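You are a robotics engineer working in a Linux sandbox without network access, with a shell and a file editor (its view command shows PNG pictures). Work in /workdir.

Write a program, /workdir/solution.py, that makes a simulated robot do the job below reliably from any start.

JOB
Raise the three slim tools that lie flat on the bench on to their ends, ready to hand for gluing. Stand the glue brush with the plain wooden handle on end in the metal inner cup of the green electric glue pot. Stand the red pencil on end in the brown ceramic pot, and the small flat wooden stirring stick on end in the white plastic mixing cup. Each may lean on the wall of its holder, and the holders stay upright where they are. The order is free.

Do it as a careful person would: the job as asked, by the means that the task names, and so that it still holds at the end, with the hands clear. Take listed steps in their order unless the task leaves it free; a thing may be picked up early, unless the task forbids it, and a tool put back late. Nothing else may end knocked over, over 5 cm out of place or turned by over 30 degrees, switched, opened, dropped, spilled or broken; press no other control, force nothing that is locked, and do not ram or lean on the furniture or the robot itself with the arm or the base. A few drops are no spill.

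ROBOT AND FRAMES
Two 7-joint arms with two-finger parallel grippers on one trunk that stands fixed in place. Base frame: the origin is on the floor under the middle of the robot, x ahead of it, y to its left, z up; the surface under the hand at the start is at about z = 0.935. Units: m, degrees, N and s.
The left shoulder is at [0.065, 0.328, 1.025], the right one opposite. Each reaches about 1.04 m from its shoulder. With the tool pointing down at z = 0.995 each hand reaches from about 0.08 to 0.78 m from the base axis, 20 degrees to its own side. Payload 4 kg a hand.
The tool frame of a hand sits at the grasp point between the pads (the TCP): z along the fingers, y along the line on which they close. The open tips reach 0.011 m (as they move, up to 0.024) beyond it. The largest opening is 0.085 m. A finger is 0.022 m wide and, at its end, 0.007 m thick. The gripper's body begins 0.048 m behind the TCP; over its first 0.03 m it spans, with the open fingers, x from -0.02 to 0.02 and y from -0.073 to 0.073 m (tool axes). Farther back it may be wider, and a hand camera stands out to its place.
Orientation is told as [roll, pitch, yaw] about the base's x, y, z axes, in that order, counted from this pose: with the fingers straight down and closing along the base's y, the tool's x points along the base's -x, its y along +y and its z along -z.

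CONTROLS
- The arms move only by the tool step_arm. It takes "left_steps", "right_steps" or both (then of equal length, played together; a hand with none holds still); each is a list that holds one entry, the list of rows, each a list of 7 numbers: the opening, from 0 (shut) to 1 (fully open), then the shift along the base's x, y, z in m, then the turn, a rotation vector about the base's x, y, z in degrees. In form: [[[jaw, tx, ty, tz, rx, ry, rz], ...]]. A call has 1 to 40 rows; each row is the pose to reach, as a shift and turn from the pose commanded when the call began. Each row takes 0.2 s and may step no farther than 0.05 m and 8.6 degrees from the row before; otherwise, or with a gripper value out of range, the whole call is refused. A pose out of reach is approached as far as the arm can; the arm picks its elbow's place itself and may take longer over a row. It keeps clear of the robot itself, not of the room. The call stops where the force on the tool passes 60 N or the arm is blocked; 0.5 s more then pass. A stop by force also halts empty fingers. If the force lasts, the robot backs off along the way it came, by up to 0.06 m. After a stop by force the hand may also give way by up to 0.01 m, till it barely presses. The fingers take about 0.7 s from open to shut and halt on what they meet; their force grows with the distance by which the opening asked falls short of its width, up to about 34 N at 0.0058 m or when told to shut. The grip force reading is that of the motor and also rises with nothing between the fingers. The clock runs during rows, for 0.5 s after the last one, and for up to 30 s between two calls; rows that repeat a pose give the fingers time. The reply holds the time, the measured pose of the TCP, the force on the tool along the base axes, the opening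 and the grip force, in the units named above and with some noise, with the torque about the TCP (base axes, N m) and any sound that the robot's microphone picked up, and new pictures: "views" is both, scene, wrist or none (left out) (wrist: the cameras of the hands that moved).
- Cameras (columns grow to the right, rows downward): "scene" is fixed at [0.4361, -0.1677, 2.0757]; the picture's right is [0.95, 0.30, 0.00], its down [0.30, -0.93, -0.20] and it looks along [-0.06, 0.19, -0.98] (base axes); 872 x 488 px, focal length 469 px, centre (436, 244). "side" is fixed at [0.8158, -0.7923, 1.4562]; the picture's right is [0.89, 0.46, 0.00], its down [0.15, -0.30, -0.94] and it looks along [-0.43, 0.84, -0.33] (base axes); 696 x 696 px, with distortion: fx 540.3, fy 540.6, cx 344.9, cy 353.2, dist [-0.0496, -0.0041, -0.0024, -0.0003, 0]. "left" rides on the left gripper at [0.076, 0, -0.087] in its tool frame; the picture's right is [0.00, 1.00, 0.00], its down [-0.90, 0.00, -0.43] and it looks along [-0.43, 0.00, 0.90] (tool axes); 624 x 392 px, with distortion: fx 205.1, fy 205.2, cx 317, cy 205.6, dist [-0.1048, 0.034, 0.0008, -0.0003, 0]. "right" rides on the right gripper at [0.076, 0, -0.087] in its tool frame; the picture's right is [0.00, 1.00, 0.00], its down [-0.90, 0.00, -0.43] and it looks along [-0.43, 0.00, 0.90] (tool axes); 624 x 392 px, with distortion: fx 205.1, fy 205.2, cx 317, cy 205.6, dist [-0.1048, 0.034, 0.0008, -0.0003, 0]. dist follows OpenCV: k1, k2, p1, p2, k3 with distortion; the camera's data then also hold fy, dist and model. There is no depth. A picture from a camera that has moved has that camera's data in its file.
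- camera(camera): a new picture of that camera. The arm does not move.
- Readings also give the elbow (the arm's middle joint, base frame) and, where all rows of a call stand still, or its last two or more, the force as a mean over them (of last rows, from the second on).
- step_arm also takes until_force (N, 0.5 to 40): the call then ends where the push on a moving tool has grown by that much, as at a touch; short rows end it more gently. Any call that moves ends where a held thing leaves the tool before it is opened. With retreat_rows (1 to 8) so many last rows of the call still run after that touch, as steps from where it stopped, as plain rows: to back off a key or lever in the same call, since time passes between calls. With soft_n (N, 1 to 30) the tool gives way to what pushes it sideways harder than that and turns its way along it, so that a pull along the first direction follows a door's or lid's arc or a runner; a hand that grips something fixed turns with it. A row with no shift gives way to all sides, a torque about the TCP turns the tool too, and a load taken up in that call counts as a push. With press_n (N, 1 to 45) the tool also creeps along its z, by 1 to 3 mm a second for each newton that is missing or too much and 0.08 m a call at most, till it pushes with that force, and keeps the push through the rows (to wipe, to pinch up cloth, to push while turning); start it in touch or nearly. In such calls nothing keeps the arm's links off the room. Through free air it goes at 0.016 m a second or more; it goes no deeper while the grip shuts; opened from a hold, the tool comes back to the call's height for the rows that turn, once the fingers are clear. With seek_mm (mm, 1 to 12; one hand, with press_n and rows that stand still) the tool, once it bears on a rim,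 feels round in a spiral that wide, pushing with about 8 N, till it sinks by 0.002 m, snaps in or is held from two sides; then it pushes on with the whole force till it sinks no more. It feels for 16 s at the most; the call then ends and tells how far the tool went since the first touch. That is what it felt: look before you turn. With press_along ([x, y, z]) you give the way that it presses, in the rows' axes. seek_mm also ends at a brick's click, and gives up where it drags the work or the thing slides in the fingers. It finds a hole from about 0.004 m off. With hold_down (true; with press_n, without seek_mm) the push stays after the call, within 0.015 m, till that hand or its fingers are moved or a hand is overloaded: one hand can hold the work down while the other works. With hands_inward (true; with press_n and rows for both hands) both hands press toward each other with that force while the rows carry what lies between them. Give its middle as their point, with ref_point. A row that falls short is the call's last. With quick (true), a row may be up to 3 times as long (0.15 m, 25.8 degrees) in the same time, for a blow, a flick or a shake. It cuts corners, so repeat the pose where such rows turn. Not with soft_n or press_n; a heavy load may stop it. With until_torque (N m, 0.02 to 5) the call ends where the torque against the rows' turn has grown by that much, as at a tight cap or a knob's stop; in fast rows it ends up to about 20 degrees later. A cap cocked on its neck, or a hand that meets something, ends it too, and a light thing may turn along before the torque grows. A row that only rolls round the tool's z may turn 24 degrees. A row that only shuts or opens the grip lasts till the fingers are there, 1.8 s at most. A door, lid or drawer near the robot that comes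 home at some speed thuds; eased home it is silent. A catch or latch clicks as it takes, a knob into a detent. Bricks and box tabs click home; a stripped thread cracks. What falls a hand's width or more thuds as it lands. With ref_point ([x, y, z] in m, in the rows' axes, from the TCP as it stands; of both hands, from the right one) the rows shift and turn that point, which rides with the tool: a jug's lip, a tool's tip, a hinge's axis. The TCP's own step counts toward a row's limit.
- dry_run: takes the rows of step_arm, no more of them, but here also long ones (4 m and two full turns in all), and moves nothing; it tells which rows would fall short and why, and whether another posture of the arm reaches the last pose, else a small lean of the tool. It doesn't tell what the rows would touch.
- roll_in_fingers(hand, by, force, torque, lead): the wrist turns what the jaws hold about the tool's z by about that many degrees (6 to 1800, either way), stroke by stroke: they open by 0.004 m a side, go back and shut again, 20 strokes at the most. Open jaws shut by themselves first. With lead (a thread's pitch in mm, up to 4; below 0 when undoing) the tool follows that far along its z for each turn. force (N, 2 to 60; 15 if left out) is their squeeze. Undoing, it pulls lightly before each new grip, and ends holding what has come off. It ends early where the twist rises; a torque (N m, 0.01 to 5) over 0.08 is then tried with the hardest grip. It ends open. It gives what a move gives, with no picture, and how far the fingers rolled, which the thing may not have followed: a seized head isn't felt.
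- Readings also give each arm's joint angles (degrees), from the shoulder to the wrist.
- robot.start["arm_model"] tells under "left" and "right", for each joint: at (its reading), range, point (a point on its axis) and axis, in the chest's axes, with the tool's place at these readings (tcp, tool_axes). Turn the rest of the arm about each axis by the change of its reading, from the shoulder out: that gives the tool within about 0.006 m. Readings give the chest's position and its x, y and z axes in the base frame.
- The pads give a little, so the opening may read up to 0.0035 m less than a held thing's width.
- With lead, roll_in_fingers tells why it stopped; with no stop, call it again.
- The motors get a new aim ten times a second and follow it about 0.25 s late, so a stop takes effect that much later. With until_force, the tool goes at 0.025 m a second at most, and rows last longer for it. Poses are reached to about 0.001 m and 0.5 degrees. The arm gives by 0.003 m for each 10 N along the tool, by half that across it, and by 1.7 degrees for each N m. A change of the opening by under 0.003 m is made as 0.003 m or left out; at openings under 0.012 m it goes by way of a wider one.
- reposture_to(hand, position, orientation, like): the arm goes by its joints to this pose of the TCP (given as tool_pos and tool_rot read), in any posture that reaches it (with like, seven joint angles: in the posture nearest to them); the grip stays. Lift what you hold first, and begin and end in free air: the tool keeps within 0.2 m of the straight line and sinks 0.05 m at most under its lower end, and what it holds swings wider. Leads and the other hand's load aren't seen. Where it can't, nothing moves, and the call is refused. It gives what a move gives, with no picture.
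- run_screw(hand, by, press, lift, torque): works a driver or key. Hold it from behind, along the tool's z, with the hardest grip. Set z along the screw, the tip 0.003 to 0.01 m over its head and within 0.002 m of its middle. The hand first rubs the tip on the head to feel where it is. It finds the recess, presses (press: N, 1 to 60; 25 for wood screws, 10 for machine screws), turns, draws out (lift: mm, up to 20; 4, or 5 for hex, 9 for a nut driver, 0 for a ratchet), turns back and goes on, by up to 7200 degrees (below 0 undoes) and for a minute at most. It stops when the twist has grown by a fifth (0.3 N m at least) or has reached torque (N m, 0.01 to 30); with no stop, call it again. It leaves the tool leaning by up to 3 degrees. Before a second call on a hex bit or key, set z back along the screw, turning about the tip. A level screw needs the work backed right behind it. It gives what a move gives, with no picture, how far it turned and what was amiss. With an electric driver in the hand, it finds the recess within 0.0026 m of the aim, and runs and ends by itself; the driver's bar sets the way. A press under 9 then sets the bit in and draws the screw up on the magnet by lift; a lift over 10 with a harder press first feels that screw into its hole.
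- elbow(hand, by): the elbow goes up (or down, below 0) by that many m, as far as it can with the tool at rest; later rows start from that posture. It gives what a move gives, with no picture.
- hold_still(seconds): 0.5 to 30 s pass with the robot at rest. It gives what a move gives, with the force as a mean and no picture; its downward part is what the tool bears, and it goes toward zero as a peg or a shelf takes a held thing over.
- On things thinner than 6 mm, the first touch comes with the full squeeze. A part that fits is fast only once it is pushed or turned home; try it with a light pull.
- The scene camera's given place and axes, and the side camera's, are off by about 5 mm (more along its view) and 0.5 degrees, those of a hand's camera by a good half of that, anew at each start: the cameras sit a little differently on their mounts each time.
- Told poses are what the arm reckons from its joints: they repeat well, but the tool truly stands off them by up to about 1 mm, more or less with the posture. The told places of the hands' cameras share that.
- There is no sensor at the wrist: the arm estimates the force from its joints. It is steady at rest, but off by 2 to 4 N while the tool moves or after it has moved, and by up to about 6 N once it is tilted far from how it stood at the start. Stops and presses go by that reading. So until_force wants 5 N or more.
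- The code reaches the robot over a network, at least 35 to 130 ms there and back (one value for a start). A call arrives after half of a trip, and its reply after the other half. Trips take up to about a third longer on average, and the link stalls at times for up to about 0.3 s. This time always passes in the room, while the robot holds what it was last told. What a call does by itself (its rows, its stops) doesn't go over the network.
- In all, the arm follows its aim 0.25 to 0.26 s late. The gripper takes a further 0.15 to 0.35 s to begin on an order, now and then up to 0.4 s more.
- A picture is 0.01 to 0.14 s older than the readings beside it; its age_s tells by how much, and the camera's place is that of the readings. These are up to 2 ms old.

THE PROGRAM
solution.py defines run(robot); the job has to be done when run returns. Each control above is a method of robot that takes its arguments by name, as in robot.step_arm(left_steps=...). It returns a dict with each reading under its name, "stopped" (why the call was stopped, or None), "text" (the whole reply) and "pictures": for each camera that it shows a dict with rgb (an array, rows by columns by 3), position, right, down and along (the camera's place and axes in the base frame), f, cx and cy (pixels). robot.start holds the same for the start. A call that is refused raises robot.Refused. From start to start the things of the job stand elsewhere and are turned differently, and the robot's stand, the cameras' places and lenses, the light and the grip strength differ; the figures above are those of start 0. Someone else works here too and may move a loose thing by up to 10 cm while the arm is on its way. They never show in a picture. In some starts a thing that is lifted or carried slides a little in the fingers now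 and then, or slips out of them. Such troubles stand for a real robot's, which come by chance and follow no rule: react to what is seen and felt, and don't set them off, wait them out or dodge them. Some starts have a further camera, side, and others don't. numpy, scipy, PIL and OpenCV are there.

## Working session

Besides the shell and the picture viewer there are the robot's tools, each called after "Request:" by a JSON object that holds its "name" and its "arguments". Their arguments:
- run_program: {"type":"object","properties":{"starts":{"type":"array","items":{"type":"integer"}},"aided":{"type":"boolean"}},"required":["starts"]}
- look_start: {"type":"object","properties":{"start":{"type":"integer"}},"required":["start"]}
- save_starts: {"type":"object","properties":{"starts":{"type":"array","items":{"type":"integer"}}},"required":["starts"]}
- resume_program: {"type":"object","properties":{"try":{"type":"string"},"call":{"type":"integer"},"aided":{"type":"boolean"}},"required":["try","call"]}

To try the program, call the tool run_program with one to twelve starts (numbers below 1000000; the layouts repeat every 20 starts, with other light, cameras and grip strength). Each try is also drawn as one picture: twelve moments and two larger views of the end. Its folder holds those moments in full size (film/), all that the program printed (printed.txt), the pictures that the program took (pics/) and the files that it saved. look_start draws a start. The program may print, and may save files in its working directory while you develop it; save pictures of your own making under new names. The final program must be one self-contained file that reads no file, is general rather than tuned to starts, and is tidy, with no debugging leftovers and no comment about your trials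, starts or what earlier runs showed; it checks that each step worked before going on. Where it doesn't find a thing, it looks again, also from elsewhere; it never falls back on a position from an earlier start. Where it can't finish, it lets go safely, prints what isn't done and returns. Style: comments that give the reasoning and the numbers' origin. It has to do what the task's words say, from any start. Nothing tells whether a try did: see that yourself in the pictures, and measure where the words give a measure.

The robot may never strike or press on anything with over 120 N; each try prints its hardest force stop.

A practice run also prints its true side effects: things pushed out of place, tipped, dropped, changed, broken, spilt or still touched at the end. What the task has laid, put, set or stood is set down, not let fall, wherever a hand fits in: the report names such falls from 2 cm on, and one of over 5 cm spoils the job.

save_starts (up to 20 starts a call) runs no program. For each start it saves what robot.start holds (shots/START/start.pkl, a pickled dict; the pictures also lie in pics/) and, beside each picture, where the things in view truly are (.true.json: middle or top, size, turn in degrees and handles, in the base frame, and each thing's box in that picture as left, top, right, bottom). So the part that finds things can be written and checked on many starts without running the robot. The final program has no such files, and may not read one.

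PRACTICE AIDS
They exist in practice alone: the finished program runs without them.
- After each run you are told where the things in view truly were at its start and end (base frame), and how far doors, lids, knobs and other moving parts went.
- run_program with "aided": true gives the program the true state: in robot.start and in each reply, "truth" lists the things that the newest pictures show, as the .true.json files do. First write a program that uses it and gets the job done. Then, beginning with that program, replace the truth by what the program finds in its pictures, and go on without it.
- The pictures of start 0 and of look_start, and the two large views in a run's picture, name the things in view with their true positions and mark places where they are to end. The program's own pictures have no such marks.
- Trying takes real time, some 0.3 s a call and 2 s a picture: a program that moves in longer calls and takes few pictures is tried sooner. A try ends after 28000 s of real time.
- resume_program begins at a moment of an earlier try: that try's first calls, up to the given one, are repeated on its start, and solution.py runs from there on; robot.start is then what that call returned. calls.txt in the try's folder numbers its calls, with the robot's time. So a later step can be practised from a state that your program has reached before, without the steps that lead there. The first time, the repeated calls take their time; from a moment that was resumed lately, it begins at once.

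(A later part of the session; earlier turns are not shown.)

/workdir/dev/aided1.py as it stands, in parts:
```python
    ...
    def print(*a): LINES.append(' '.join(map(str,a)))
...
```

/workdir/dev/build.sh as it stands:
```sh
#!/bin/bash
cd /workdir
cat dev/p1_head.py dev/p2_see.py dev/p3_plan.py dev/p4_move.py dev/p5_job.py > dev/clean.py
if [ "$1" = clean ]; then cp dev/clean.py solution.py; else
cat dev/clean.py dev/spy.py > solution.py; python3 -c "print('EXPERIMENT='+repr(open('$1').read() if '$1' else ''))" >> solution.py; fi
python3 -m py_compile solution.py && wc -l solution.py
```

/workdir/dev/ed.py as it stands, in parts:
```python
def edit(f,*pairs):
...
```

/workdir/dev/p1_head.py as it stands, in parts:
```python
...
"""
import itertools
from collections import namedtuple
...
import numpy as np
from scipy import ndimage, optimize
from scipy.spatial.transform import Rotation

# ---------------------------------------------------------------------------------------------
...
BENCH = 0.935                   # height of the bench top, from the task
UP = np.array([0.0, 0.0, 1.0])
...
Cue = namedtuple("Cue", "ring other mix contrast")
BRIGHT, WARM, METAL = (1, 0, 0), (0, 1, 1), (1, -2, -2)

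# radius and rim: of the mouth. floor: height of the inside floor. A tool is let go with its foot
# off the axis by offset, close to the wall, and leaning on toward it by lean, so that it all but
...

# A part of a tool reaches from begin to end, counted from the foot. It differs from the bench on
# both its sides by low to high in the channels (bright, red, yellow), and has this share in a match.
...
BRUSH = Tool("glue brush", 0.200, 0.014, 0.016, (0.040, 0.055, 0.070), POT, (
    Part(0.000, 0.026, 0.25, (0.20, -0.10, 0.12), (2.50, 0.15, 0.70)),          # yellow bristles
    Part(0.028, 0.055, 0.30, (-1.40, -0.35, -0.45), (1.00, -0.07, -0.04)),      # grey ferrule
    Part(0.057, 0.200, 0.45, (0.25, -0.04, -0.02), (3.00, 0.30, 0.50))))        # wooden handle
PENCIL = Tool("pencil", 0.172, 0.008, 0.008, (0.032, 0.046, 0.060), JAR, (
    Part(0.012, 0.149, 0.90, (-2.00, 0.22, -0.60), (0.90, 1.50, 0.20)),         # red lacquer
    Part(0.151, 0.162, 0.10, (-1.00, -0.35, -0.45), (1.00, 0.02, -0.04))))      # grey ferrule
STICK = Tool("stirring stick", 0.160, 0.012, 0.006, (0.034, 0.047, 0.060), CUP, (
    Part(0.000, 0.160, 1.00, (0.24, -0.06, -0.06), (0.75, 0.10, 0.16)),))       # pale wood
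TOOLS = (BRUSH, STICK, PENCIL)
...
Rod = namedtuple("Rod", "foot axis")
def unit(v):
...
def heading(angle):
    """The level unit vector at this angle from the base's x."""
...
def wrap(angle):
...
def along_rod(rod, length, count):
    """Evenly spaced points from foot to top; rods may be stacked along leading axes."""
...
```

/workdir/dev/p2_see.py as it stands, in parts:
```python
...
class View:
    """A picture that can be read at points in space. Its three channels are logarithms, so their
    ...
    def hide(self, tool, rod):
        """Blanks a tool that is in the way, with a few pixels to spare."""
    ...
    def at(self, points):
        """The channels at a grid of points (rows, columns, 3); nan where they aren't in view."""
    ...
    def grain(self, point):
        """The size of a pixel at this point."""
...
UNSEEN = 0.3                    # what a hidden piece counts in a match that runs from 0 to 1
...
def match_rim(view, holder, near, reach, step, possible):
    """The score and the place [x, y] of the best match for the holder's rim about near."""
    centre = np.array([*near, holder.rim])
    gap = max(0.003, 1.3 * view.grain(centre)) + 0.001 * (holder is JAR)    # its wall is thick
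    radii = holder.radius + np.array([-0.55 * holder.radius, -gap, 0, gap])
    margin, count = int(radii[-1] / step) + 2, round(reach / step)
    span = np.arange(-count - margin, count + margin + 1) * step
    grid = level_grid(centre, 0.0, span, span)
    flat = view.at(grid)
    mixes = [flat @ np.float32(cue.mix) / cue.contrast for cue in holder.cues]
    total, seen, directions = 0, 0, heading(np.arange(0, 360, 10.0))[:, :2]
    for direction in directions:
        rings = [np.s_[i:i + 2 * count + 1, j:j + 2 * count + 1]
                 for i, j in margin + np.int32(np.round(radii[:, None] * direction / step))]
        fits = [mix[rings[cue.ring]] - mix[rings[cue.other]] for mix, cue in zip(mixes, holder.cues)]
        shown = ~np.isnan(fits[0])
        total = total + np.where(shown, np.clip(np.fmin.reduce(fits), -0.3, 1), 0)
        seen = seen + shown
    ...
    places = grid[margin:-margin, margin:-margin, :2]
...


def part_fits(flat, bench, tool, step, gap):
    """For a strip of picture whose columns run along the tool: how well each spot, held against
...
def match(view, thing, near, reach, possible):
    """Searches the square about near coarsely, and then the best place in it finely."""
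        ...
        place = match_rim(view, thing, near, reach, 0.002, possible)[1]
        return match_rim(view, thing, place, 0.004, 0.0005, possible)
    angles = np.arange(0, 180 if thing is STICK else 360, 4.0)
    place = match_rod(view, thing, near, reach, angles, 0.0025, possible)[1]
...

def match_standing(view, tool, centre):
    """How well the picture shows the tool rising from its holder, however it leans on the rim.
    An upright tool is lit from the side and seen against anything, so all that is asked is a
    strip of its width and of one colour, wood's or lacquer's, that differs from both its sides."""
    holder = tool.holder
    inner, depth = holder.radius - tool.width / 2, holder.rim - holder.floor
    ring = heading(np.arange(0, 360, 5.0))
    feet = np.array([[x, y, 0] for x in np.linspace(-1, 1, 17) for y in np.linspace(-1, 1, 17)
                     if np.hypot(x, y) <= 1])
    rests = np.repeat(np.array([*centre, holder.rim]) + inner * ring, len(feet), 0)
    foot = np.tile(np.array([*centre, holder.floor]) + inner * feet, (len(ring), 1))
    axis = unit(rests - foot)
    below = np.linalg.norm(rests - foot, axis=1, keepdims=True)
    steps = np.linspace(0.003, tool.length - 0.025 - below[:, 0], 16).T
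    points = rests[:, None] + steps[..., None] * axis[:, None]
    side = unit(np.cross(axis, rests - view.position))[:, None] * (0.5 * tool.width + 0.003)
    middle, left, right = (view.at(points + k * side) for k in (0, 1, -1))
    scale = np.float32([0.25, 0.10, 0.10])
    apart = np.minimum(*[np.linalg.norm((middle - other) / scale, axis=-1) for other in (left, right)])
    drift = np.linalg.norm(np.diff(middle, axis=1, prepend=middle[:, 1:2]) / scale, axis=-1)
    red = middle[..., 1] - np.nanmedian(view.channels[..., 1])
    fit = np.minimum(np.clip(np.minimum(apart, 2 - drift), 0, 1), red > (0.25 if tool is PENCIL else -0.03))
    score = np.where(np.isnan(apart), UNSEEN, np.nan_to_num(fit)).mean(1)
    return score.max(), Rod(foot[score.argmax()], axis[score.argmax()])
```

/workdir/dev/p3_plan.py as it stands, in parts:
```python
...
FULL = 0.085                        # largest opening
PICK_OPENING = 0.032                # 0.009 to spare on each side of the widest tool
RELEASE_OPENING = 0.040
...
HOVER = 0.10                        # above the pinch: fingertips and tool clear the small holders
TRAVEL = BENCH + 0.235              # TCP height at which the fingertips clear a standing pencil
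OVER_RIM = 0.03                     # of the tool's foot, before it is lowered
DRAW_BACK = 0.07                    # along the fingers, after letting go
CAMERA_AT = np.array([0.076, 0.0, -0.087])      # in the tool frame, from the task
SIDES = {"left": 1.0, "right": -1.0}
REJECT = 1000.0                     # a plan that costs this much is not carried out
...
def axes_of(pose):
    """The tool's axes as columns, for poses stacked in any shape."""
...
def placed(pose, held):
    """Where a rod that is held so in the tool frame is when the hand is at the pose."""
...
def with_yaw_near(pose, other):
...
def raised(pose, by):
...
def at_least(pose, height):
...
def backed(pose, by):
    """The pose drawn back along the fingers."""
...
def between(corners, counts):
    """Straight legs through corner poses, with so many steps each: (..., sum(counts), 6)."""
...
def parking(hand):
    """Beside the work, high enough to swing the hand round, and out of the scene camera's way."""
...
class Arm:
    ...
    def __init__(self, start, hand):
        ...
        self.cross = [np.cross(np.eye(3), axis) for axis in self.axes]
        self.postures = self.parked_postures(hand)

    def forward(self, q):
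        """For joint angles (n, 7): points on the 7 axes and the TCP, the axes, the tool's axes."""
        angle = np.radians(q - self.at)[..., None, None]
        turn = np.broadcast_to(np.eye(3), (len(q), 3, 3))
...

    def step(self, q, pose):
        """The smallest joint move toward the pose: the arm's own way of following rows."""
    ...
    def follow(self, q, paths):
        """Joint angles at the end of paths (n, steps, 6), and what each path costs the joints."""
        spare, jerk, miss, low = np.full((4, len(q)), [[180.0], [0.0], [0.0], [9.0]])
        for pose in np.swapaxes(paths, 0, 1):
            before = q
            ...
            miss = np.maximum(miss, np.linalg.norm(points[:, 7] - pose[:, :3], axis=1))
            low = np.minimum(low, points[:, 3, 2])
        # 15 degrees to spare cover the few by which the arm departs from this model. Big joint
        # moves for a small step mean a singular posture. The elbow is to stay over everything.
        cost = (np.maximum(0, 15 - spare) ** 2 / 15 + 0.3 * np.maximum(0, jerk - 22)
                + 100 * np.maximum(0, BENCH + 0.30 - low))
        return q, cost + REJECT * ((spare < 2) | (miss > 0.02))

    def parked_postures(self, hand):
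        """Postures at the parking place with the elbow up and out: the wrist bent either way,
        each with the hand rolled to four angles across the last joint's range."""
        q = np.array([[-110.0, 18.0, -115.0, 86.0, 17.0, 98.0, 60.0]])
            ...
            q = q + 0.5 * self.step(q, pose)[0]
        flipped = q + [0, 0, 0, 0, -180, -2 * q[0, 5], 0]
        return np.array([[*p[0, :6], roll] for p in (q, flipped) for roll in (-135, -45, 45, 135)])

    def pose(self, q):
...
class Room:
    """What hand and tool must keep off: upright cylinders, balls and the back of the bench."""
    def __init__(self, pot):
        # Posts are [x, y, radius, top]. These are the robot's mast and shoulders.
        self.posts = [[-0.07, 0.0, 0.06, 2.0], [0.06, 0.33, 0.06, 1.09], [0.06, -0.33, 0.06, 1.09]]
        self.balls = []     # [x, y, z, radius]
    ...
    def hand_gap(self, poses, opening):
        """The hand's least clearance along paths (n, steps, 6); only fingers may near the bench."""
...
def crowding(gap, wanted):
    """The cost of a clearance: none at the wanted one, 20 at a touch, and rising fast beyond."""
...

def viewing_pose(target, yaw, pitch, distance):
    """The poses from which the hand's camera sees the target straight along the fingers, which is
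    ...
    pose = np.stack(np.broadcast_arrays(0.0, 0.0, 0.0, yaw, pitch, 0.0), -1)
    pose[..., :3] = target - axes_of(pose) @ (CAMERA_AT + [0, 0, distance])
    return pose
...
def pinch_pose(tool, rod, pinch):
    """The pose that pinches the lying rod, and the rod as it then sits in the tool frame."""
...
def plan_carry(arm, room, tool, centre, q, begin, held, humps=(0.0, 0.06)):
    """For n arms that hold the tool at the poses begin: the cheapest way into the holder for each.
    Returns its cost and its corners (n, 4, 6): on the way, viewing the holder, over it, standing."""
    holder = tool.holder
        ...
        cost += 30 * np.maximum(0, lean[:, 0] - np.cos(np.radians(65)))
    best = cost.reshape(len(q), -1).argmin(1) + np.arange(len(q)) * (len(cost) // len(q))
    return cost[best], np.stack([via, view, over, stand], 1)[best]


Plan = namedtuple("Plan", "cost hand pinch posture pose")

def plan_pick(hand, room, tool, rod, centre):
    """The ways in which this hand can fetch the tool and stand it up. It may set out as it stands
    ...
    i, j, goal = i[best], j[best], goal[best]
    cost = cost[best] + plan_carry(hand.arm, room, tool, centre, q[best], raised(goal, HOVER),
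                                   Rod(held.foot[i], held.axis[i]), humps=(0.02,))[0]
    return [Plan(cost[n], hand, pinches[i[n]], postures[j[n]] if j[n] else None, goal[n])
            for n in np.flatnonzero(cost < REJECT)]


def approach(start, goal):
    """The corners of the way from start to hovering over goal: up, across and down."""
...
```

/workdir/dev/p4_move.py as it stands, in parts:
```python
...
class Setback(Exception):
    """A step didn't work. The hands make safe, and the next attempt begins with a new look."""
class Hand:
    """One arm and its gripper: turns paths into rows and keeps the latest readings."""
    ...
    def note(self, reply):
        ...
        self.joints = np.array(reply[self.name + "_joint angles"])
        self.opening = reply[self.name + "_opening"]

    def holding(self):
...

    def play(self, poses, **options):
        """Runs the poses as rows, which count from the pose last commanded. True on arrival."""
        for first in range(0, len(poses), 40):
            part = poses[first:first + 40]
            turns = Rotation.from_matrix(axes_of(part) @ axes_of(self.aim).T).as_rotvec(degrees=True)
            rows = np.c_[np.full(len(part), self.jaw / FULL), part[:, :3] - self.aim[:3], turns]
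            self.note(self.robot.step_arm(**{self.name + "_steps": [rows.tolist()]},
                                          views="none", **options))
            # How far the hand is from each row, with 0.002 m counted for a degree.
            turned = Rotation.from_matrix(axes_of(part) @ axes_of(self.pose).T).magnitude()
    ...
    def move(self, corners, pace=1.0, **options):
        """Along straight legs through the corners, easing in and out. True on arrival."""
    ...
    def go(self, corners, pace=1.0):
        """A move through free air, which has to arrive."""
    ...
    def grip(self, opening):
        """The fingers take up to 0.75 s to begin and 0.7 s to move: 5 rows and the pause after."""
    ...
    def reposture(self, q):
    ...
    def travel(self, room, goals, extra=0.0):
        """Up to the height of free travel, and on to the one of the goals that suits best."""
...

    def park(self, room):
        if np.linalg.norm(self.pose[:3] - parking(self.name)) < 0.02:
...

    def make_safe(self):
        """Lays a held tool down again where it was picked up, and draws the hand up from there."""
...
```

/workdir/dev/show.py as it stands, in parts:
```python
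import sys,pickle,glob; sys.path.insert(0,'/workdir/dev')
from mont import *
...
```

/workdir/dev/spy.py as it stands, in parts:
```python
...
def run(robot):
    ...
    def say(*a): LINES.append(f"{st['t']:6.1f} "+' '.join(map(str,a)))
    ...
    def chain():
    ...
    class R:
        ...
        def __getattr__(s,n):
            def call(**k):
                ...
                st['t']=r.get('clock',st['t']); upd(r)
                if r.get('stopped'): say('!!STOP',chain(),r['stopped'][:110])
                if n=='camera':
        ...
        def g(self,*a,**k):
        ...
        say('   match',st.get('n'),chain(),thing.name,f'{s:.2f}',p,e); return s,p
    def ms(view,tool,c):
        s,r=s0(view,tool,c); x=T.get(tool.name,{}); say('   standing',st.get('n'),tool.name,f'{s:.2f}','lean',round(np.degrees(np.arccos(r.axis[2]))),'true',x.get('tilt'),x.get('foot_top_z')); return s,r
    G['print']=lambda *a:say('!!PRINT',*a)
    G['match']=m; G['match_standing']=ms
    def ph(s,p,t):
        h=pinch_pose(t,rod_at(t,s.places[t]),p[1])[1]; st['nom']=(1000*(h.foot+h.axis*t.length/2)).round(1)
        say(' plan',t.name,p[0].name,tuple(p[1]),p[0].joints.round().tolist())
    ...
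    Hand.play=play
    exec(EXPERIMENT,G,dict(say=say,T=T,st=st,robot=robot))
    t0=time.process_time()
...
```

View /workdir/pics/a.png

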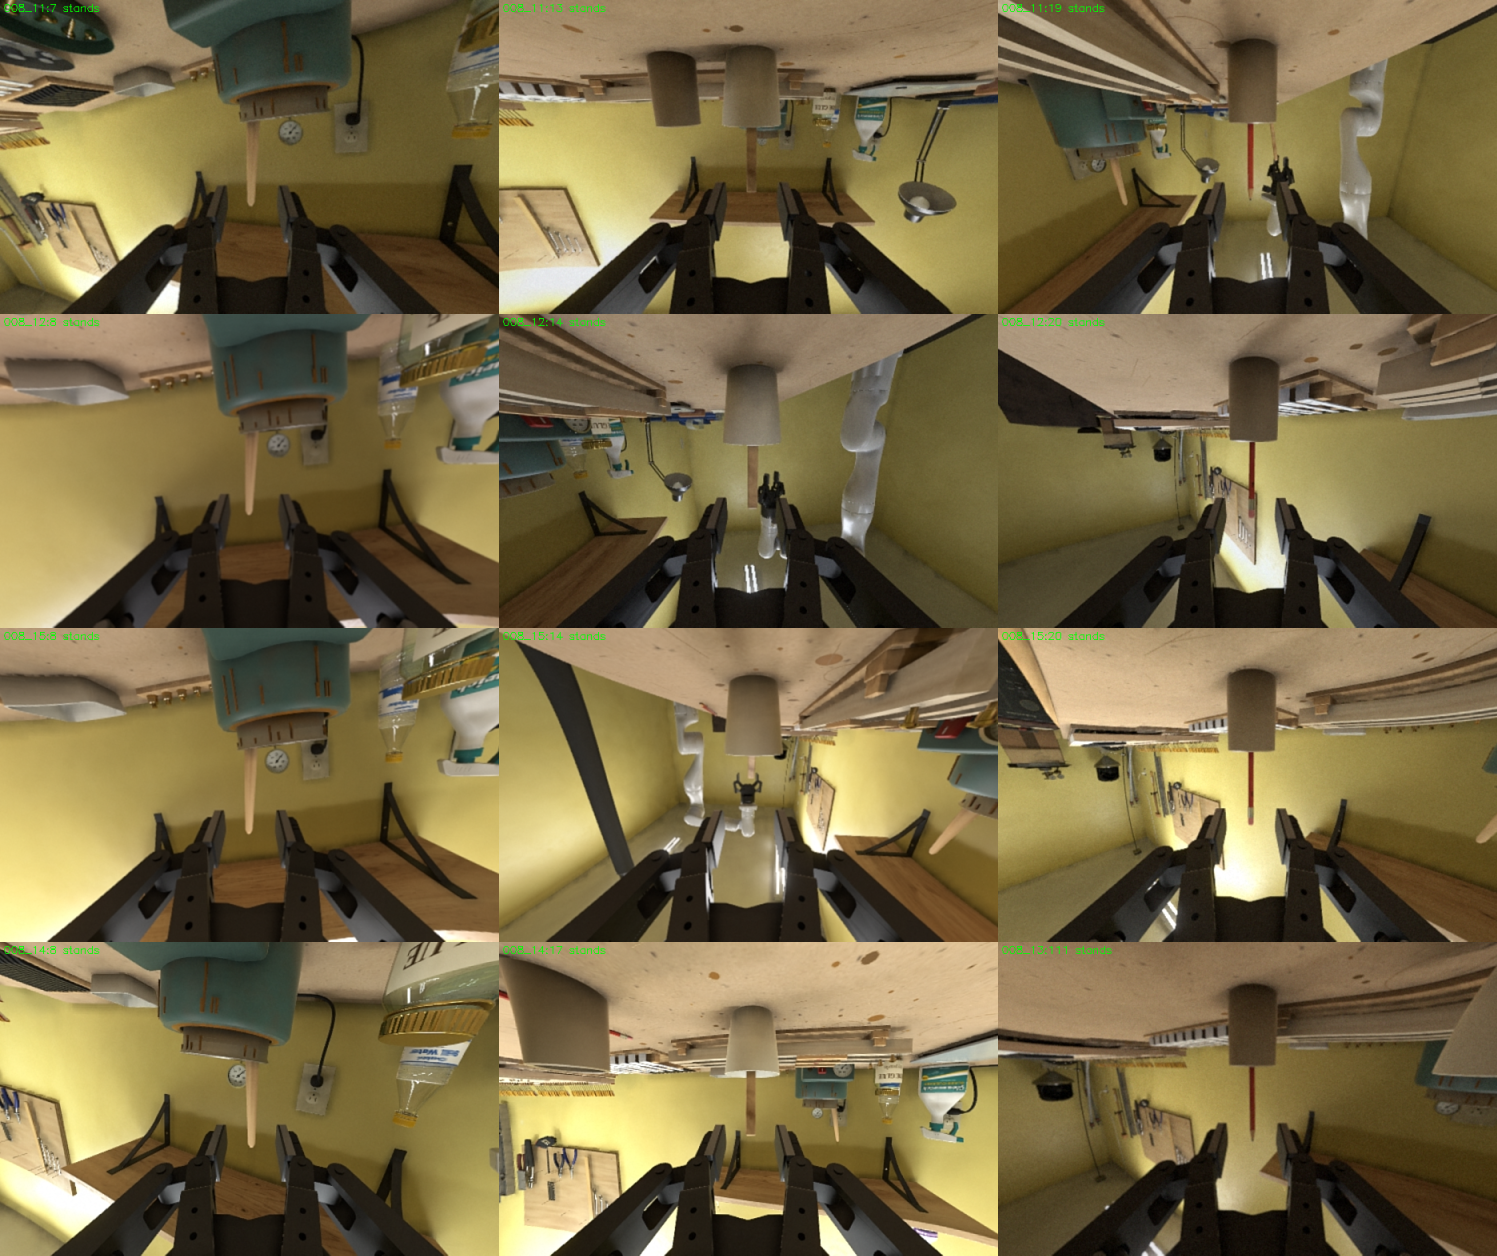

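```bash
cd /workdir && python3 - <<'E'
import sys; sys.path.insert(0,'dev')
from ed import *
# ---- things
between('dev/p1_head.py','# radius and rim: of the mouth','# A part of a tool','''# radius and rim: of the mouth. gap: between the rings of the cues; it spans the wall as it shows.
# floor: height of the inside floor. A tool is let go with its foot off the axis by offset, close to
# the wall, and leaning on toward it by lean, so that it all but touches the rim. So steep, its foot
# doesn't slide away, as it would from the middle.
Holder = namedtuple("Holder", "name radius rim gap floor lean offset cues")
POT = Holder("glue pot", 0.0535, BENCH + 0.150, 0.005, BENCH + 0.0535, 8.5, 0.029,
             (Cue(2, 3, METAL, 0.15), Cue(2, 1, BRIGHT, 0.10)))                 # a thin bright ring
JAR = Holder("brown pot", 0.028, BENCH + 0.085, 0.004, BENCH + 0.005, 5.7, 0.012,
             (Cue(2, 1, BRIGHT, 0.55), Cue(2, 0, BRIGHT, 0.55)))                # a dark disc
CUP = Holder("mixing cup", 0.038, BENCH + 0.085, 0.003, BENCH + 0.005, 8.5, 0.020,
             (Cue(3, 1, WARM, 0.15), Cue(2, 3, METAL, 0.30), Cue(2, 0, BRIGHT, 0.10)))  # grey disc

''')
# ---- seeing
edit('dev/p2_see.py',('''    gap = max(0.003, 1.3 * view.grain(centre)) + 0.001 * (holder is JAR)    # its wall is thick
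''','''    gap = max(holder.gap, 1.3 * view.grain(centre))
'''),('''        return match_rim(view, thing, place, 0.004, 0.0005, possible)
''','''        score, place = match_rim(view, thing, place, 0.004, 0.0005, possible)
        return score * (thing is not POT or has_green_housing(view, place)), place
'''),('''def part_fits(''','''def has_green_housing(view, place):
    """Tells the glue pot from other metal rings. A seventh to a half of the way round its housing
    shows, and is greener than anything else about."""
    ring = np.array([*place, POT.rim - 0.06]) + 0.075 * heading(np.arange(0, 360, 10.0))
    return np.mean(view.at(ring[None])[..., 1] < -0.05) > 0.08


def part_fits('''))
between('dev/p2_see.py','def match_standing',None,'''def match_standing(view, tool, centre):
    """For each way in which the tool can lean in its holder: how well the picture shows it so.
    An upright tool is lit from the side and seen against anything, so all that is asked is a
    strip of its width and of one colour, wood's or lacquer's, that differs from both its sides."""
    holder = tool.holder
    inner = holder.radius - tool.width / 2
    ring = heading(np.arange(0, 360, 6.0))
    disc = np.array([[x, y, 0] for x, y in itertools.product(np.linspace(-1, 1, 15), repeat=2)
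                     if np.hypot(x, y) <= 1])
    rest = np.repeat(np.array([*centre, holder.rim]) + inner * ring, len(disc), 0)
    foot = np.tile(np.array([*centre, holder.floor]) + inner * disc, (len(ring), 1))
    axis = unit(rest - foot)
    # From the rim up to 0.025 short of the top, where a pencil's lacquer ends.
    steps = np.linspace(0.003, tool.length - 0.025 - np.linalg.norm(rest - foot, axis=1), 12).T
    points = rest[:, None] + steps[..., None] * axis[:, None]
    across = np.cross(axis, unit(rest - view.position))[:, None]
    side, scale, scores = unit(across), np.float32([0.25, 0.10, 0.10]), []
    least_red = np.nanmedian(view.channels[..., 1]) + (0.25 if tool is PENCIL else -0.03)
    for error in (-0.003, 0.0, 0.003):      # of the camera's place
        middle, *flanks = (view.at(points + side * (error + k * (tool.width / 2 + 0.003)))
                           for k in (0, 1, -1))
        apart = np.minimum(*[np.linalg.norm((middle - flank) / scale, axis=-1) for flank in flanks])
        drift = np.linalg.norm((middle - middle[:, 5:6]) / scale, axis=-1)
        fit = np.clip(np.minimum(apart, 2.5 - drift), 0, 1) * (middle[..., 1] > least_red)
        scores.append(np.nan_to_num(fit, nan=UNSEEN).mean(1))
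    # Seen within 30 degrees of end-on, any speck would pass for the tool.
    return np.max(scores, 0) * (np.linalg.norm(across[:, 0], axis=1) > 0.5)


''')
# ---- planning
edit('dev/p3_plan.py',('''        self.postures = self.parked_postures(hand)
''','''        self.postures = self.parked_postures(hand)
        # Its links have to keep off the mast and off the other arm, parked as its mirror image.
        mast = np.array([[*MAST, z] for z in np.arange(1.1, 1.7, 0.07)])
        self.obstacles = np.vstack([mast, self.links(self.forward(self.postures)[0])[0] * [1, -1, 1]])
'''),('''    def step(self, q, pose):''','''    @staticmethod
    def links(points):
        """Points 0.07 apart or so from the shoulder by the elbow and the wrist to the TCP."""
        return between([points[:, joint] for joint in (1, 3, 5, 7)], [6, 5, 4])

    def step(self, q, pose):'''),
('''        spare, jerk, miss, low = np.full((4, len(q)), [[180.0], [0.0], [0.0], [9.0]])
''','''        spare, low, near = np.full((3, len(q)), np.inf)
        jerk, miss = np.zeros((2, len(q)))
'''),('''            low = np.minimum(low, points[:, 3, 2])
''','''            low = np.minimum(low, points[:, 3, 2])
            apart = distance.cdist(self.links(points).reshape(-1, 3), self.obstacles)
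            near = np.minimum(near, apart.reshape(len(q), -1).min(1))
'''),('''                + 100 * np.maximum(0, BENCH + 0.30 - low))
        return q, cost + REJECT * ((spare < 2) | (miss > 0.02))
''','''                + 100 * np.maximum(0, BENCH + 0.30 - low) + crowding(near - OWN_GAP, 0.09))
        return q, cost + REJECT * ((spare < 2) | (miss > 0.02) | (near < OWN_GAP))
'''),('''        """Postures at the parking place with the elbow up and out: the wrist bent either way,
        each with the hand rolled to four angles across the last joint's range."""''',
'''        """Postures at the parking place with the elbow up and out: shoulder and wrist bent either
        way, each with the hand rolled to four angles across the last joint's range."""'''),
('''        flipped = q + [0, 0, 0, 0, -180, -2 * q[0, 5], 0]
        return np.array([[*p[0, :6], roll] for p in (q, flipped) for roll in (-135, -45, 45, 135)])
''','''        q1, q2, q3, q4, q5, q6, _ = q[0]
        return np.array([[*shoulder, q4, *wrist, roll]
                         for shoulder in ((q1, q2, q3), (q1 + 180, -q2, q3 + 180))
                         for wrist in ((q5, q6), (q5 - 180, -q6)) for roll in (-135, -45, 45, 135)])
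'''),('''SIDES = {''','''MAST = (-0.07, 0.0)                 # of the robot's head, as measured in the scene pictures
OWN_GAP = 0.125                     # the robot halts a link this near its mast or its other arm
SIDES = {'''),('[[-0.07, 0.0, 0.06, 2.0], [0.06,','[[*MAST, 0.06, 2.0], [0.06,'),
('''    """For n arms that hold the tool at the poses begin: the cheapest way into the holder for each.
    Returns its cost and its corners (n, 4, 6): on the way, viewing the holder, over it, standing."""''',
'''    """For n arms that hold the tool at the poses begin: m ways into the holder for each. Returns
    their costs (n, m) and corners (n, m, 4, 6): on the way, viewing the holder, over it, standing."""'''),
('''    best = cost.reshape(len(q), -1).argmin(1) + np.arange(len(q)) * (len(cost) // len(q))
    return cost[best], np.stack([via, view, over, stand], 1)[best]
''','''    return cost.reshape(len(q), -1), np.stack([via, view, over, stand], 1).reshape(len(q), -1, 4, 6)
'''),('"cost hand pinch posture pose"','"cost hand pinch posture pose carry"'),('[:120]','[:200]'),
('''    cost = cost[best] + plan_carry(hand.arm, room, tool, centre, q[best], raised(goal, HOVER),
                                   Rod(held.foot[i], held.axis[i]), humps=(0.02,))[0]
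    return [Plan(cost[n], hand, pinches[i[n]], postures[j[n]] if j[n] else None, goal[n])
            for n in np.flatnonzero(cost < REJECT)]
''','''    costs, carries = plan_carry(hand.arm, room, tool, centre, q[best], raised(goal, HOVER),
                                Rod(held.foot[i], held.axis[i]), humps=(0.02,))
    cost = cost[best] + costs.min(1)
    return [Plan(cost[n], hand, pinches[i[n]], postures[j[n]] if j[n] else None, goal[n],
                 carries[n, costs[n].argmin()]) for n in np.flatnonzero(cost < REJECT)]
'''))
edit('dev/p1_head.py',('from scipy import ndimage, optimize\n','from scipy import ndimage\nfrom scipy.spatial import distance\n'))
s=open('dev/p3_plan.py').read(); s=s.replace("def viewing_pose(target, yaw, pitch, distance):","def viewing_pose(target, yaw, pitch, away):").replace("[0, 0, distance]","[0, 0, away]"); open('dev/p3_plan.py','w').write(s)
# ---- moving
edit('dev/p4_move.py',('''    def play(self, poses, **options):
        """Runs the poses as rows, which count from the pose last commanded. True on arrival."""
        for first in range(0, len(poses), 40):
            part = poses[first:first + 40]
            turns = Rotation.from_matrix(axes_of(part) @ axes_of(self.aim).T).as_rotvec(degrees=True)
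            rows = np.c_[np.full(len(part), self.jaw / FULL), part[:, :3] - self.aim[:3], turns]
            self.note(self.robot.step_arm(**{self.name + "_steps": [rows.tolist()]},
                                          views="none", **options))
''','''    def rows(self, poses):
        """The poses as the argument of a call: shifts and turns from the pose last commanded."""
        turns = Rotation.from_matrix(axes_of(poses) @ axes_of(self.aim).T).as_rotvec(degrees=True)
        rows = np.c_[np.full(len(poses), self.jaw / FULL), poses[:, :3] - self.aim[:3], turns]
        return {self.name + "_steps": [rows.tolist()]}

    def can_pass(self, corners):
        """The robot's own word on a path, which covers what the model of the arm leaves out."""
        poses = between([self.aim, *corners], [40 // len(corners)] * len(corners))
        try:
            return "fall short" not in self.robot.dry_run(**self.rows(poses))["text"]
        except self.robot.Refused:      # too long to be tried out: the model has to do
            return True

    def play(self, poses, **options):
        """Runs the poses as rows. True on arrival."""
        for first in range(0, len(poses), 40):
            part = poses[first:first + 40]
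            self.note(self.robot.step_arm(**self.rows(part), views="none", **options))
'''),('''        self.opening = reply''','''        self.elbow = np.array(reply[self.name + "_elbow"])
        self.opening = reply'''))
between('dev/p4_move.py','    def park(self','    def make_safe','''    def parked(self):
        return np.linalg.norm(self.pose[:3] - parking(self.name)) < 0.02

    def park(self, room):
        """Takes the hand beside the work, and the elbow out beyond the shoulder."""
        goals = np.array([[*parking(self.name), yaw, 0, 0] for yaw in self.turns()])
        if not (self.parked() or self.travel(room, goals)):
            # No straight way there: by the joints then, from high enough for their wider swing.
            self.move([at_least(self.aim, TRAVEL + 0.06)])
        if not self.parked() or self.elbow[1] * SIDES[self.name] < 0.38:
            nearest = np.linalg.norm(self.arm.postures - self.joints, axis=1).argsort()
            if not any(self.reposture(q) for q in self.arm.postures[nearest[:6]]) and not self.parked():
                raise Setback(f"the {self.name} hand can't get out of the way")

''')
E
cat > dev/p5_job.py <<'E'
# ---------------------------------------------------------------------------------------------
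# The job
# ---------------------------------------------------------------------------------------------
HOLDERS = (POT, CUP, JAR)
# The least score of a match that is believed; other things on the bench stay below it.
SURE = {POT: 0.44, CUP: 0.55, JAR: 0.72, BRUSH: 0.62, STICK: 0.65, PENCIL: 0.58}
SURE_STANDING = 0.75
# Where to look for a thing that isn't found: all over the part of the bench that the hands reach.
FRONT = [(0.36, y) for y in (0.2, -0.05, -0.3)] + [(0.27, y) for y in (-0.4, -0.15, 0.1, 0.35)]
BACK = [(0.62, y) for y in (0.15, 0.4, -0.1, -0.35)]
ROUGH = 0.01                    # a place with a larger error wants a closer look
TRIES = 6                       # for each tool


def rod_at(tool, place):
    axis = heading(place[2])
    return Rod(np.array([*place[:2], BENCH + tool.thick / 2]) - axis * tool.length / 2, axis)


class Job:
    def __init__(self, robot):
        self.robot = robot
        self.hands = [Hand(robot, name) for name in SIDES]
        self.places = {}        # [x, y] of the holders, [x, y, angle] of the tools that lie
        self.errors = {}        # how far off each of these may be
        self.lifted = set()     # tools that may be in their holders
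        self.standing = set()   # tools that were seen to be
        self.tried = []         # (tool, hand, *pinch) of the plans that were set out on

    def room(self, without=None):
        room = Room(self.places.get(POT))
        for thing, place in self.places.items():
            if isinstance(thing, Holder):
                room.posts.append([*place, thing.radius, thing.rim])
            elif thing is not without:
                points = along_rod(rod_at(thing, place), thing.length, 12)
                room.balls += [[*point, thing.width / 2] for point in points]
        for tool in self.lifted - {without}:
            # However it has settled, it leans out over the rim by no more than this.
            if tool.holder in self.places:
                room.posts.append([*self.places[tool.holder], tool.holder.radius + 0.03,
                                   tool.holder.floor + tool.length])
        return room

    # ----- finding things -----

    def possible(self, thing):
        """Tells for places whether the thing can be there: that rules out its look-alikes."""
        back = self.room().clutter if POT in self.places else 0.6

        def test(places):
            x = places[..., 0]
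            if thing is POT:
                return x > 0.4
            ok = (x > 0.14) & (x < back + 0.01 * (thing is not STICK) - 0.005)
            if thing is STICK and BRUSH in self.places:     # its handle is of the same wood
                brush = rod_at(BRUSH, self.places[BRUSH])
                off = places - brush.foot[:2]
                along = np.clip(off @ brush.axis[:2], 0, BRUSH.length)
                ok &= np.linalg.norm(off - along[..., None] * brush.axis[:2], axis=-1) > 0.013
            return ok
        return test

    def find(self, view, thing, near, reach):
        """Notes where the view shows the thing, unless a better view has shown it there too."""
        score, place = match(view, thing, near[:2], reach, self.possible(thing))
        error = view.error(np.array([*place[:2], thing.rim if thing in HOLDERS else BENCH]))
        old, old_error = self.places.get(thing), self.errors.get(thing)
        expected = old is not None and np.linalg.norm(place[:2] - old[:2]) < error + old_error
        if score < SURE[thing] * (0.8 if expected else 1):
            return False
        if old is not None and thing in (STICK, PENCIL):
            place[2] = old[2] + wrap(2 * (place[2] - old[2])) / 2   # keep calling the same end foot
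        if not (expected and error > 2 * old_error):
            self.places[thing], self.errors[thing] = place, error
        return True

    def loose(self):
        return HOLDERS + tuple(tool for tool in TOOLS if tool not in self.standing)

    def overview(self, things):
        view = View(self.robot.camera(camera="scene")["pictures"]["scene"])
        return [thing for thing in things
                if self.find(view, thing, (0.75, 0.0) if thing is POT else (0.36, -0.04), 0.46)]

    def scan(self, view, spot):
        """Brings the things about the spot up to date, and returns those that the view shows."""
        found = []
        for thing in self.loose():
            # A thing may have been moved by up to 0.1 from where it was known to be.
            near, reach = (self.places[thing][:2], 0.13) if thing in self.places else (spot, 0.2)
            if np.linalg.norm(np.subtract(near, spot[:2])) < 0.25 and self.find(view, thing, near, reach):
                found.append(thing)
        return found

    def make_way(self, hand=None):
        for other in self.hands:
            if other is not hand:
                other.park(self.room())

    def look_at(self, spot, height, pitches=(0.0, -20.0, -40.0), hand=None):
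        """The view of a hand's camera on the spot, with the first pitch as far as room allows."""
        for hand in [hand] if hand else self.hands[::1 if spot[1] > -0.05 else -1]:
            self.make_way(hand)
            yaw, pitch = (g.ravel() for g in np.meshgrid(hand.turns(), pitches))
            goals = viewing_pose(np.array([*spot[:2], height]), yaw, pitch, 0.27)
            hand.jaw = FULL
            if hand.travel(self.room(), goals, np.abs(pitch - pitches[0]) / 10):
                break
        return hand.look()

    def locate(self, thing, everywhere=True):
        """Has a hand's camera look where the thing is thought to be, and then everywhere."""
        spots = (BACK + FRONT if thing is POT else FRONT) if everywhere else []
        if thing in self.places:
            spots = [self.places[thing][:2]] + spots
        for spot in spots:
            if thing in self.scan(self.look_at(spot, POT.rim if thing is POT else CUP.rim), spot):
                return True
            self.places.pop(thing, None)
        return False

    def survey(self):
        """Finds the tools roughly and the holders exactly: one is the goal, the others in the way."""
        self.make_way()
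        self.overview(self.loose())
        for holder in HOLDERS:
            if holder not in self.places or self.errors[holder] > ROUGH:
                self.locate(holder)

    def stands(self, tool, hand=None):
        """Whether two pictures from different places show the tool in its holder in the same way.
        A hand that has just let go of it sees it from the side, which makes the first."""
        centre = self.places[tool.holder]
        scores = [match_standing(hand.look(), tool, centre)] if hand else []
        for aside in (0.07, -0.07, 0.0):
            view = self.look_at(centre + [0, aside], tool.holder.rim, (-40.0, -20.0, 0.0), hand)
            scores.append(match_standing(view, tool, centre))
            if len(scores) > 1 and np.sort(scores, 0)[-2].max() > SURE_STANDING:
                return True
        return False

    # ----- fetching a tool -----

    def hover(self, tool):
        """Brings a hand over the tool by the best plan that it can carry through."""
        def cost(plan):         # what has been tried before makes way for something different
            traits = (plan.hand, *plan.pinch)
            return plan.cost + sum(a == b for other, *old in self.tried if other is tool
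                                   for a, b in zip(traits, old))

        room, rod = self.room(tool), rod_at(tool, self.places[tool])
        plans = sorted((plan for hand in self.hands
                        for plan in plan_pick(hand, room, tool, rod, self.places[tool.holder])), key=cost)
        refused = []
        for plan in plans[:40]:
            hand, posture = plan.hand, plan.posture
            if (hand, str(posture)) in refused:
                continue
            self.make_way(hand)
            if posture is not None:
                hand.park(room)
                refused.append((hand, "None"))
                if not hand.reposture(posture):
                    refused.append((hand, str(posture)))
                    continue
            way = approach(hand.aim, plan.pose)[1:]
            if hand.can_pass([*way, plan.pose, way[-1], *plan.carry]):
                self.tried.append((tool, hand, *plan.pinch))
                hand.jaw = FULL
                hand.go(way)
                return hand, plan.pinch
        raise Setback("no hand can reach it")

    def fetch(self, tool):
        """Pinches the tool and lifts it. Returns the hand, and the rod as it is held."""
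        def aim():
            pose, held = pinch_pose(tool, rod_at(tool, self.places[tool]), pinch)
            way = between([raised(pose, HOVER), pose], [6])
            return with_yaw_near(pose, hand.aim), held, self.room(tool).hand_gap(way, PICK_OPENING)

        def look():
            if tool not in self.scan(hand.look(), self.places[tool][:2]) and not self.locate(tool):
                raise Setback("it isn't found")

        for doubts in range(5):
            hand, pinch = self.hover(tool)
            planned = aim()[2]
            look()
            pose, held, gap = aim()
            if (np.linalg.norm(pose[:3] + HOVER * UP - hand.aim[:3]) > 0.035
                    or abs(pose[3] - hand.aim[3]) > 10 or gap < min(planned - 0.002, 0.008)):
                self.tried.pop()
                continue        # things lie otherwise than the plan had them

            hand.jaw = PICK_OPENING
            hand.go([raised(pose, HOVER), raised(pose, 0.02)], 0.5)
            if self.still_there(hand, tool, 0.012 + 0.005 * doubts):
                pose, held, _ = aim()
                if self.pinch(hand, tool, pose):
                    return hand, held
            else:
                self.tried.pop()
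            hand.go([raised(pose, HOVER)], 0.6)
            hand.grip(FULL)
            look()
        raise Setback("it can't be gripped")

    def still_there(self, hand, tool, leeway):
        """A last look from just above the tool, which may have been moved as the hand came down.
        It tells the line of the tool exactly, but not its ends: those are shaded or out of sight."""
        before = self.places[tool]
        if not self.find(hand.look(), tool, before, 0.06):
            return False
        axis, shift = heading(before[2])[:2], self.places[tool][:2] - before[:2]
        along = shift @ axis
        if abs(along) > leeway or np.linalg.norm(shift - along * axis) > 0.008:
            return False
        self.places[tool][:2] -= along * heading(self.places[tool][2])[:2]
        return abs(wrap(self.places[tool][2] - before[2])) < 6

    def pinch(self, hand, tool, pose):
        """The last bit down, the grip and the lift. False where the fingers don't get the tool."""
        hand.move([raised(pose, 0.012), pose], 0.1, until_force=8)
        if hand.pose[2] > pose[2] + 0.003:      # a finger has come down on something
            return False
        hand.trail = [hand.aim]
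        hand.grip(0.0)
        if not (hand.holding() and hand.opening < tool.width + 0.004):
            hand.grip(PICK_OPENING)
            return False
        del self.places[tool]
        self.lifted.add(tool)
        hand.go([raised(pose, HOVER)], 0.6)
        return True

    # ----- standing it up -----

    def bring(self, hand, tool, held):
        """Carries the tool to where the hand's camera sees the holder, till that is where the plan
        has it. Returns the poses over the holder and standing in it."""
        holder = tool.holder
        for _ in range(3):
            if not hand.holding():
                raise Setback("it slipped out")
            centre = self.places[holder]
            (costs,), (ways,) = plan_carry(hand.arm, self.room(tool), tool, centre, hand.joints[None],
                                           hand.aim[None], Rod(held.foot[None], held.axis[None]))
            way = next((ways[n] for n in costs.argsort()[:8]
                        if costs[n] < REJECT and hand.can_pass(ways[n])), None)
            if way is None:
                break
            via, view, over, stand = way
            hand.go([via, view])
            if not self.find(hand.look().hide(tool, placed(hand.pose, held)), holder, centre, 0.13):
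                self.overview([holder])
                continue
            shift = np.r_[self.places[holder] - centre, 0, 0, 0, 0]
            if np.linalg.norm(shift) < 0.015:
                return over + shift, stand + shift
        raise Setback(f"it can't be brought to the {holder.name}")

    def stand(self, hand, tool, held):
        """Lowers the tool into its holder and lets go."""
        for _ in range(2):
            over, stand = self.bring(hand, tool, held)
            hand.go([over, raised(over, -OVER_RIM / 2)])
            hand.move([stand], 0.12, until_force=7)
            if not hand.holding():
                raise Setback("it slipped out")
            # A tool that has slid in the fingers touches the floor early; one on the rim, 0.08 early.
            # A holder that has been moved meanwhile gets the scene camera's larger error.
            self.overview([tool.holder])
            if hand.pose[2] < stand[2] + 0.025 and self.errors[tool.holder] < ROUGH:
                hand.grip(RELEASE_OPENING)
                hand.go([backed(hand.aim, DRAW_BACK)], 0.5)
                return
            hand.go([over], 0.5)
        raise Setback(f"it doesn't go into the {tool.holder.name}")

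    def attempt(self, tool):
        """One go at the tool, from wherever it is now. True if it then stands in its holder."""
        self.survey()
        if tool.holder not in self.places:
            raise Setback(f"the {tool.holder.name} isn't found")
        if tool in self.lifted and not self.locate(tool, everywhere=False) and self.stands(tool):
            return True
        if tool not in self.places and not self.locate(tool):
            raise Setback("it isn't found")
        hand, held = self.fetch(tool)
        self.stand(hand, tool, held)
        return self.stands(tool, hand)

    def run(self):
        for _ in range(TRIES):
            for tool in TOOLS:
                try:
                    if tool not in self.standing and self.attempt(tool):
                        self.standing.add(tool)
                except Setback as setback:
                    print(f"Setback with the {tool.name}: {setback}.")
                    for hand in self.hands:
                        hand.make_safe()
            with contextlib.suppress(Setback):      # a hand that can't park is high and clear
                self.make_way()
            # It has to hold at the end: a tool that seems to lie on the bench is looked into again.
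            self.standing -= set(self.overview(TOOLS))
            if len(self.standing) == len(TOOLS):
                break
        for tool in TOOLS:
            if tool not in self.standing:
                print(f"Not done: the {tool.name} isn't seen standing in the {tool.holder.name}.")


def run(robot):
    Job(robot).run()
E
sed -i 's/^import itertools/import contextlib\nimport itertools/' dev/p1_head.py
python3 - <<'E'
import sys; sys.path.insert(0,'/workdir/dev')
from ed import *
between('/workdir/dev/spy.py','    def ms(view','    G[\'print\']','''    def ms(view,tool,c):
        s=s0(view,tool,c); x=T.get(tool.name,{}); S=st.setdefault('S',[])
        if S and (S[-1][0]!=st.get('n')-1 or S[-1][1] is not tool): S.clear()
        S.append((st.get('n'),tool,s)); two=np.sort([a[2] for a in S],0)[-2].max() if len(S)>1 else -1
        say('   standing',st.get('n'),tool.name,f'{s.max():.2f} two {two:.2f}','true',x.get('tilt'),x.get('foot_top_z')); return s
''')
edit('/workdir/dev/spy.py',("                if r.get('stopped'): say(","                if n=='dry_run' and 'short' in r['text']: say('!!DRY',chain(),r['text'][-170:])\n                if n=='reposture_to': say(' reposture',chain(),k['hand'],np.round(k['like']).tolist())\n                if n=='step_arm' and 'out of reach' in r['text']: say('!!REACH',chain(),[l for l in r['text'].split('\\n') if 'out of reach' in l][0][-150:])\n                if r.get('stopped'): say("),
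("    exec(EXPERIMENT","""    c0=Hand.can_pass
    def cp(self,c):
        f=sys._getframe(1).f_locals
        if 'plan' in f: say(' cost',round(f['plan'].cost,1),'best',round(f['plans'][0].cost,1),'n',len(f['plans']))
        return c0(self,c)
    Hand.can_pass=cp
    exec(EXPERIMENT"""))
E
bash dev/build.sh && cat dev/t_plan.py | head -30
```

```text
1178 solution.py
import sys,time; sys.path.insert(0,'.')
from truth import *
exec(open('dev/p1_head.py').read()+open('dev/p3_plan.py').read())
np.set_printoptions(precision=3,suppress=True,linewidth=170)
TN={POT:'glue pot liner',JAR:'brush jar',CUP:'mixing cup'}
for s in range(20):
    S=start(s);T=truth(s); arms={h:Arm(S,h) for h in SIDES}
    cen={h:np.array(T[n]['centre'][:2]) for h,n in TN.items()}
    rods={}
    for t in TOOLS:
        a=heading(180. if t is BRUSH else T[t.name]['yaw']); rods[t]=Rod(np.array(T[t.name]['centre'])-a*t.length/2,a)
    done=[]
    for t in TOOLS:
        room=Room(cen[POT])
        for h,c in cen.items(): room.rims.append([*c,h.radius,h.rim])
        for o in TOOLS:
            if o in done: room.posts.append([*cen[o.holder],o.holder.radius+.025,o.holder.floor+o.length])
            elif o is not t: room.balls+=[[*p,o.width/2] for p in along_rod(rods[o],o.length,10)]
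        t0=time.time(); out=[]
        for h in SIDES:
            P=plan_pick(arms[h],h,room,t,rods[t],cen[t.holder],arms[h].postures[2])
            if P: out.append(P[0])
        p=min(out,key=lambda p:p.cost)
        print(s,t.name[:6],[(o.hand[0],round(o.cost,1)) for o in out],tuple(p.pinch),None if p.posture is None else p.posture[4:].round(),p.pose,'gap',room.hand_gap(p.pose[None,None],PICK_OPENING),round(time.time()-t0,1)) if t is BRUSH or p.cost>8 else 0
        done.append(t)
```

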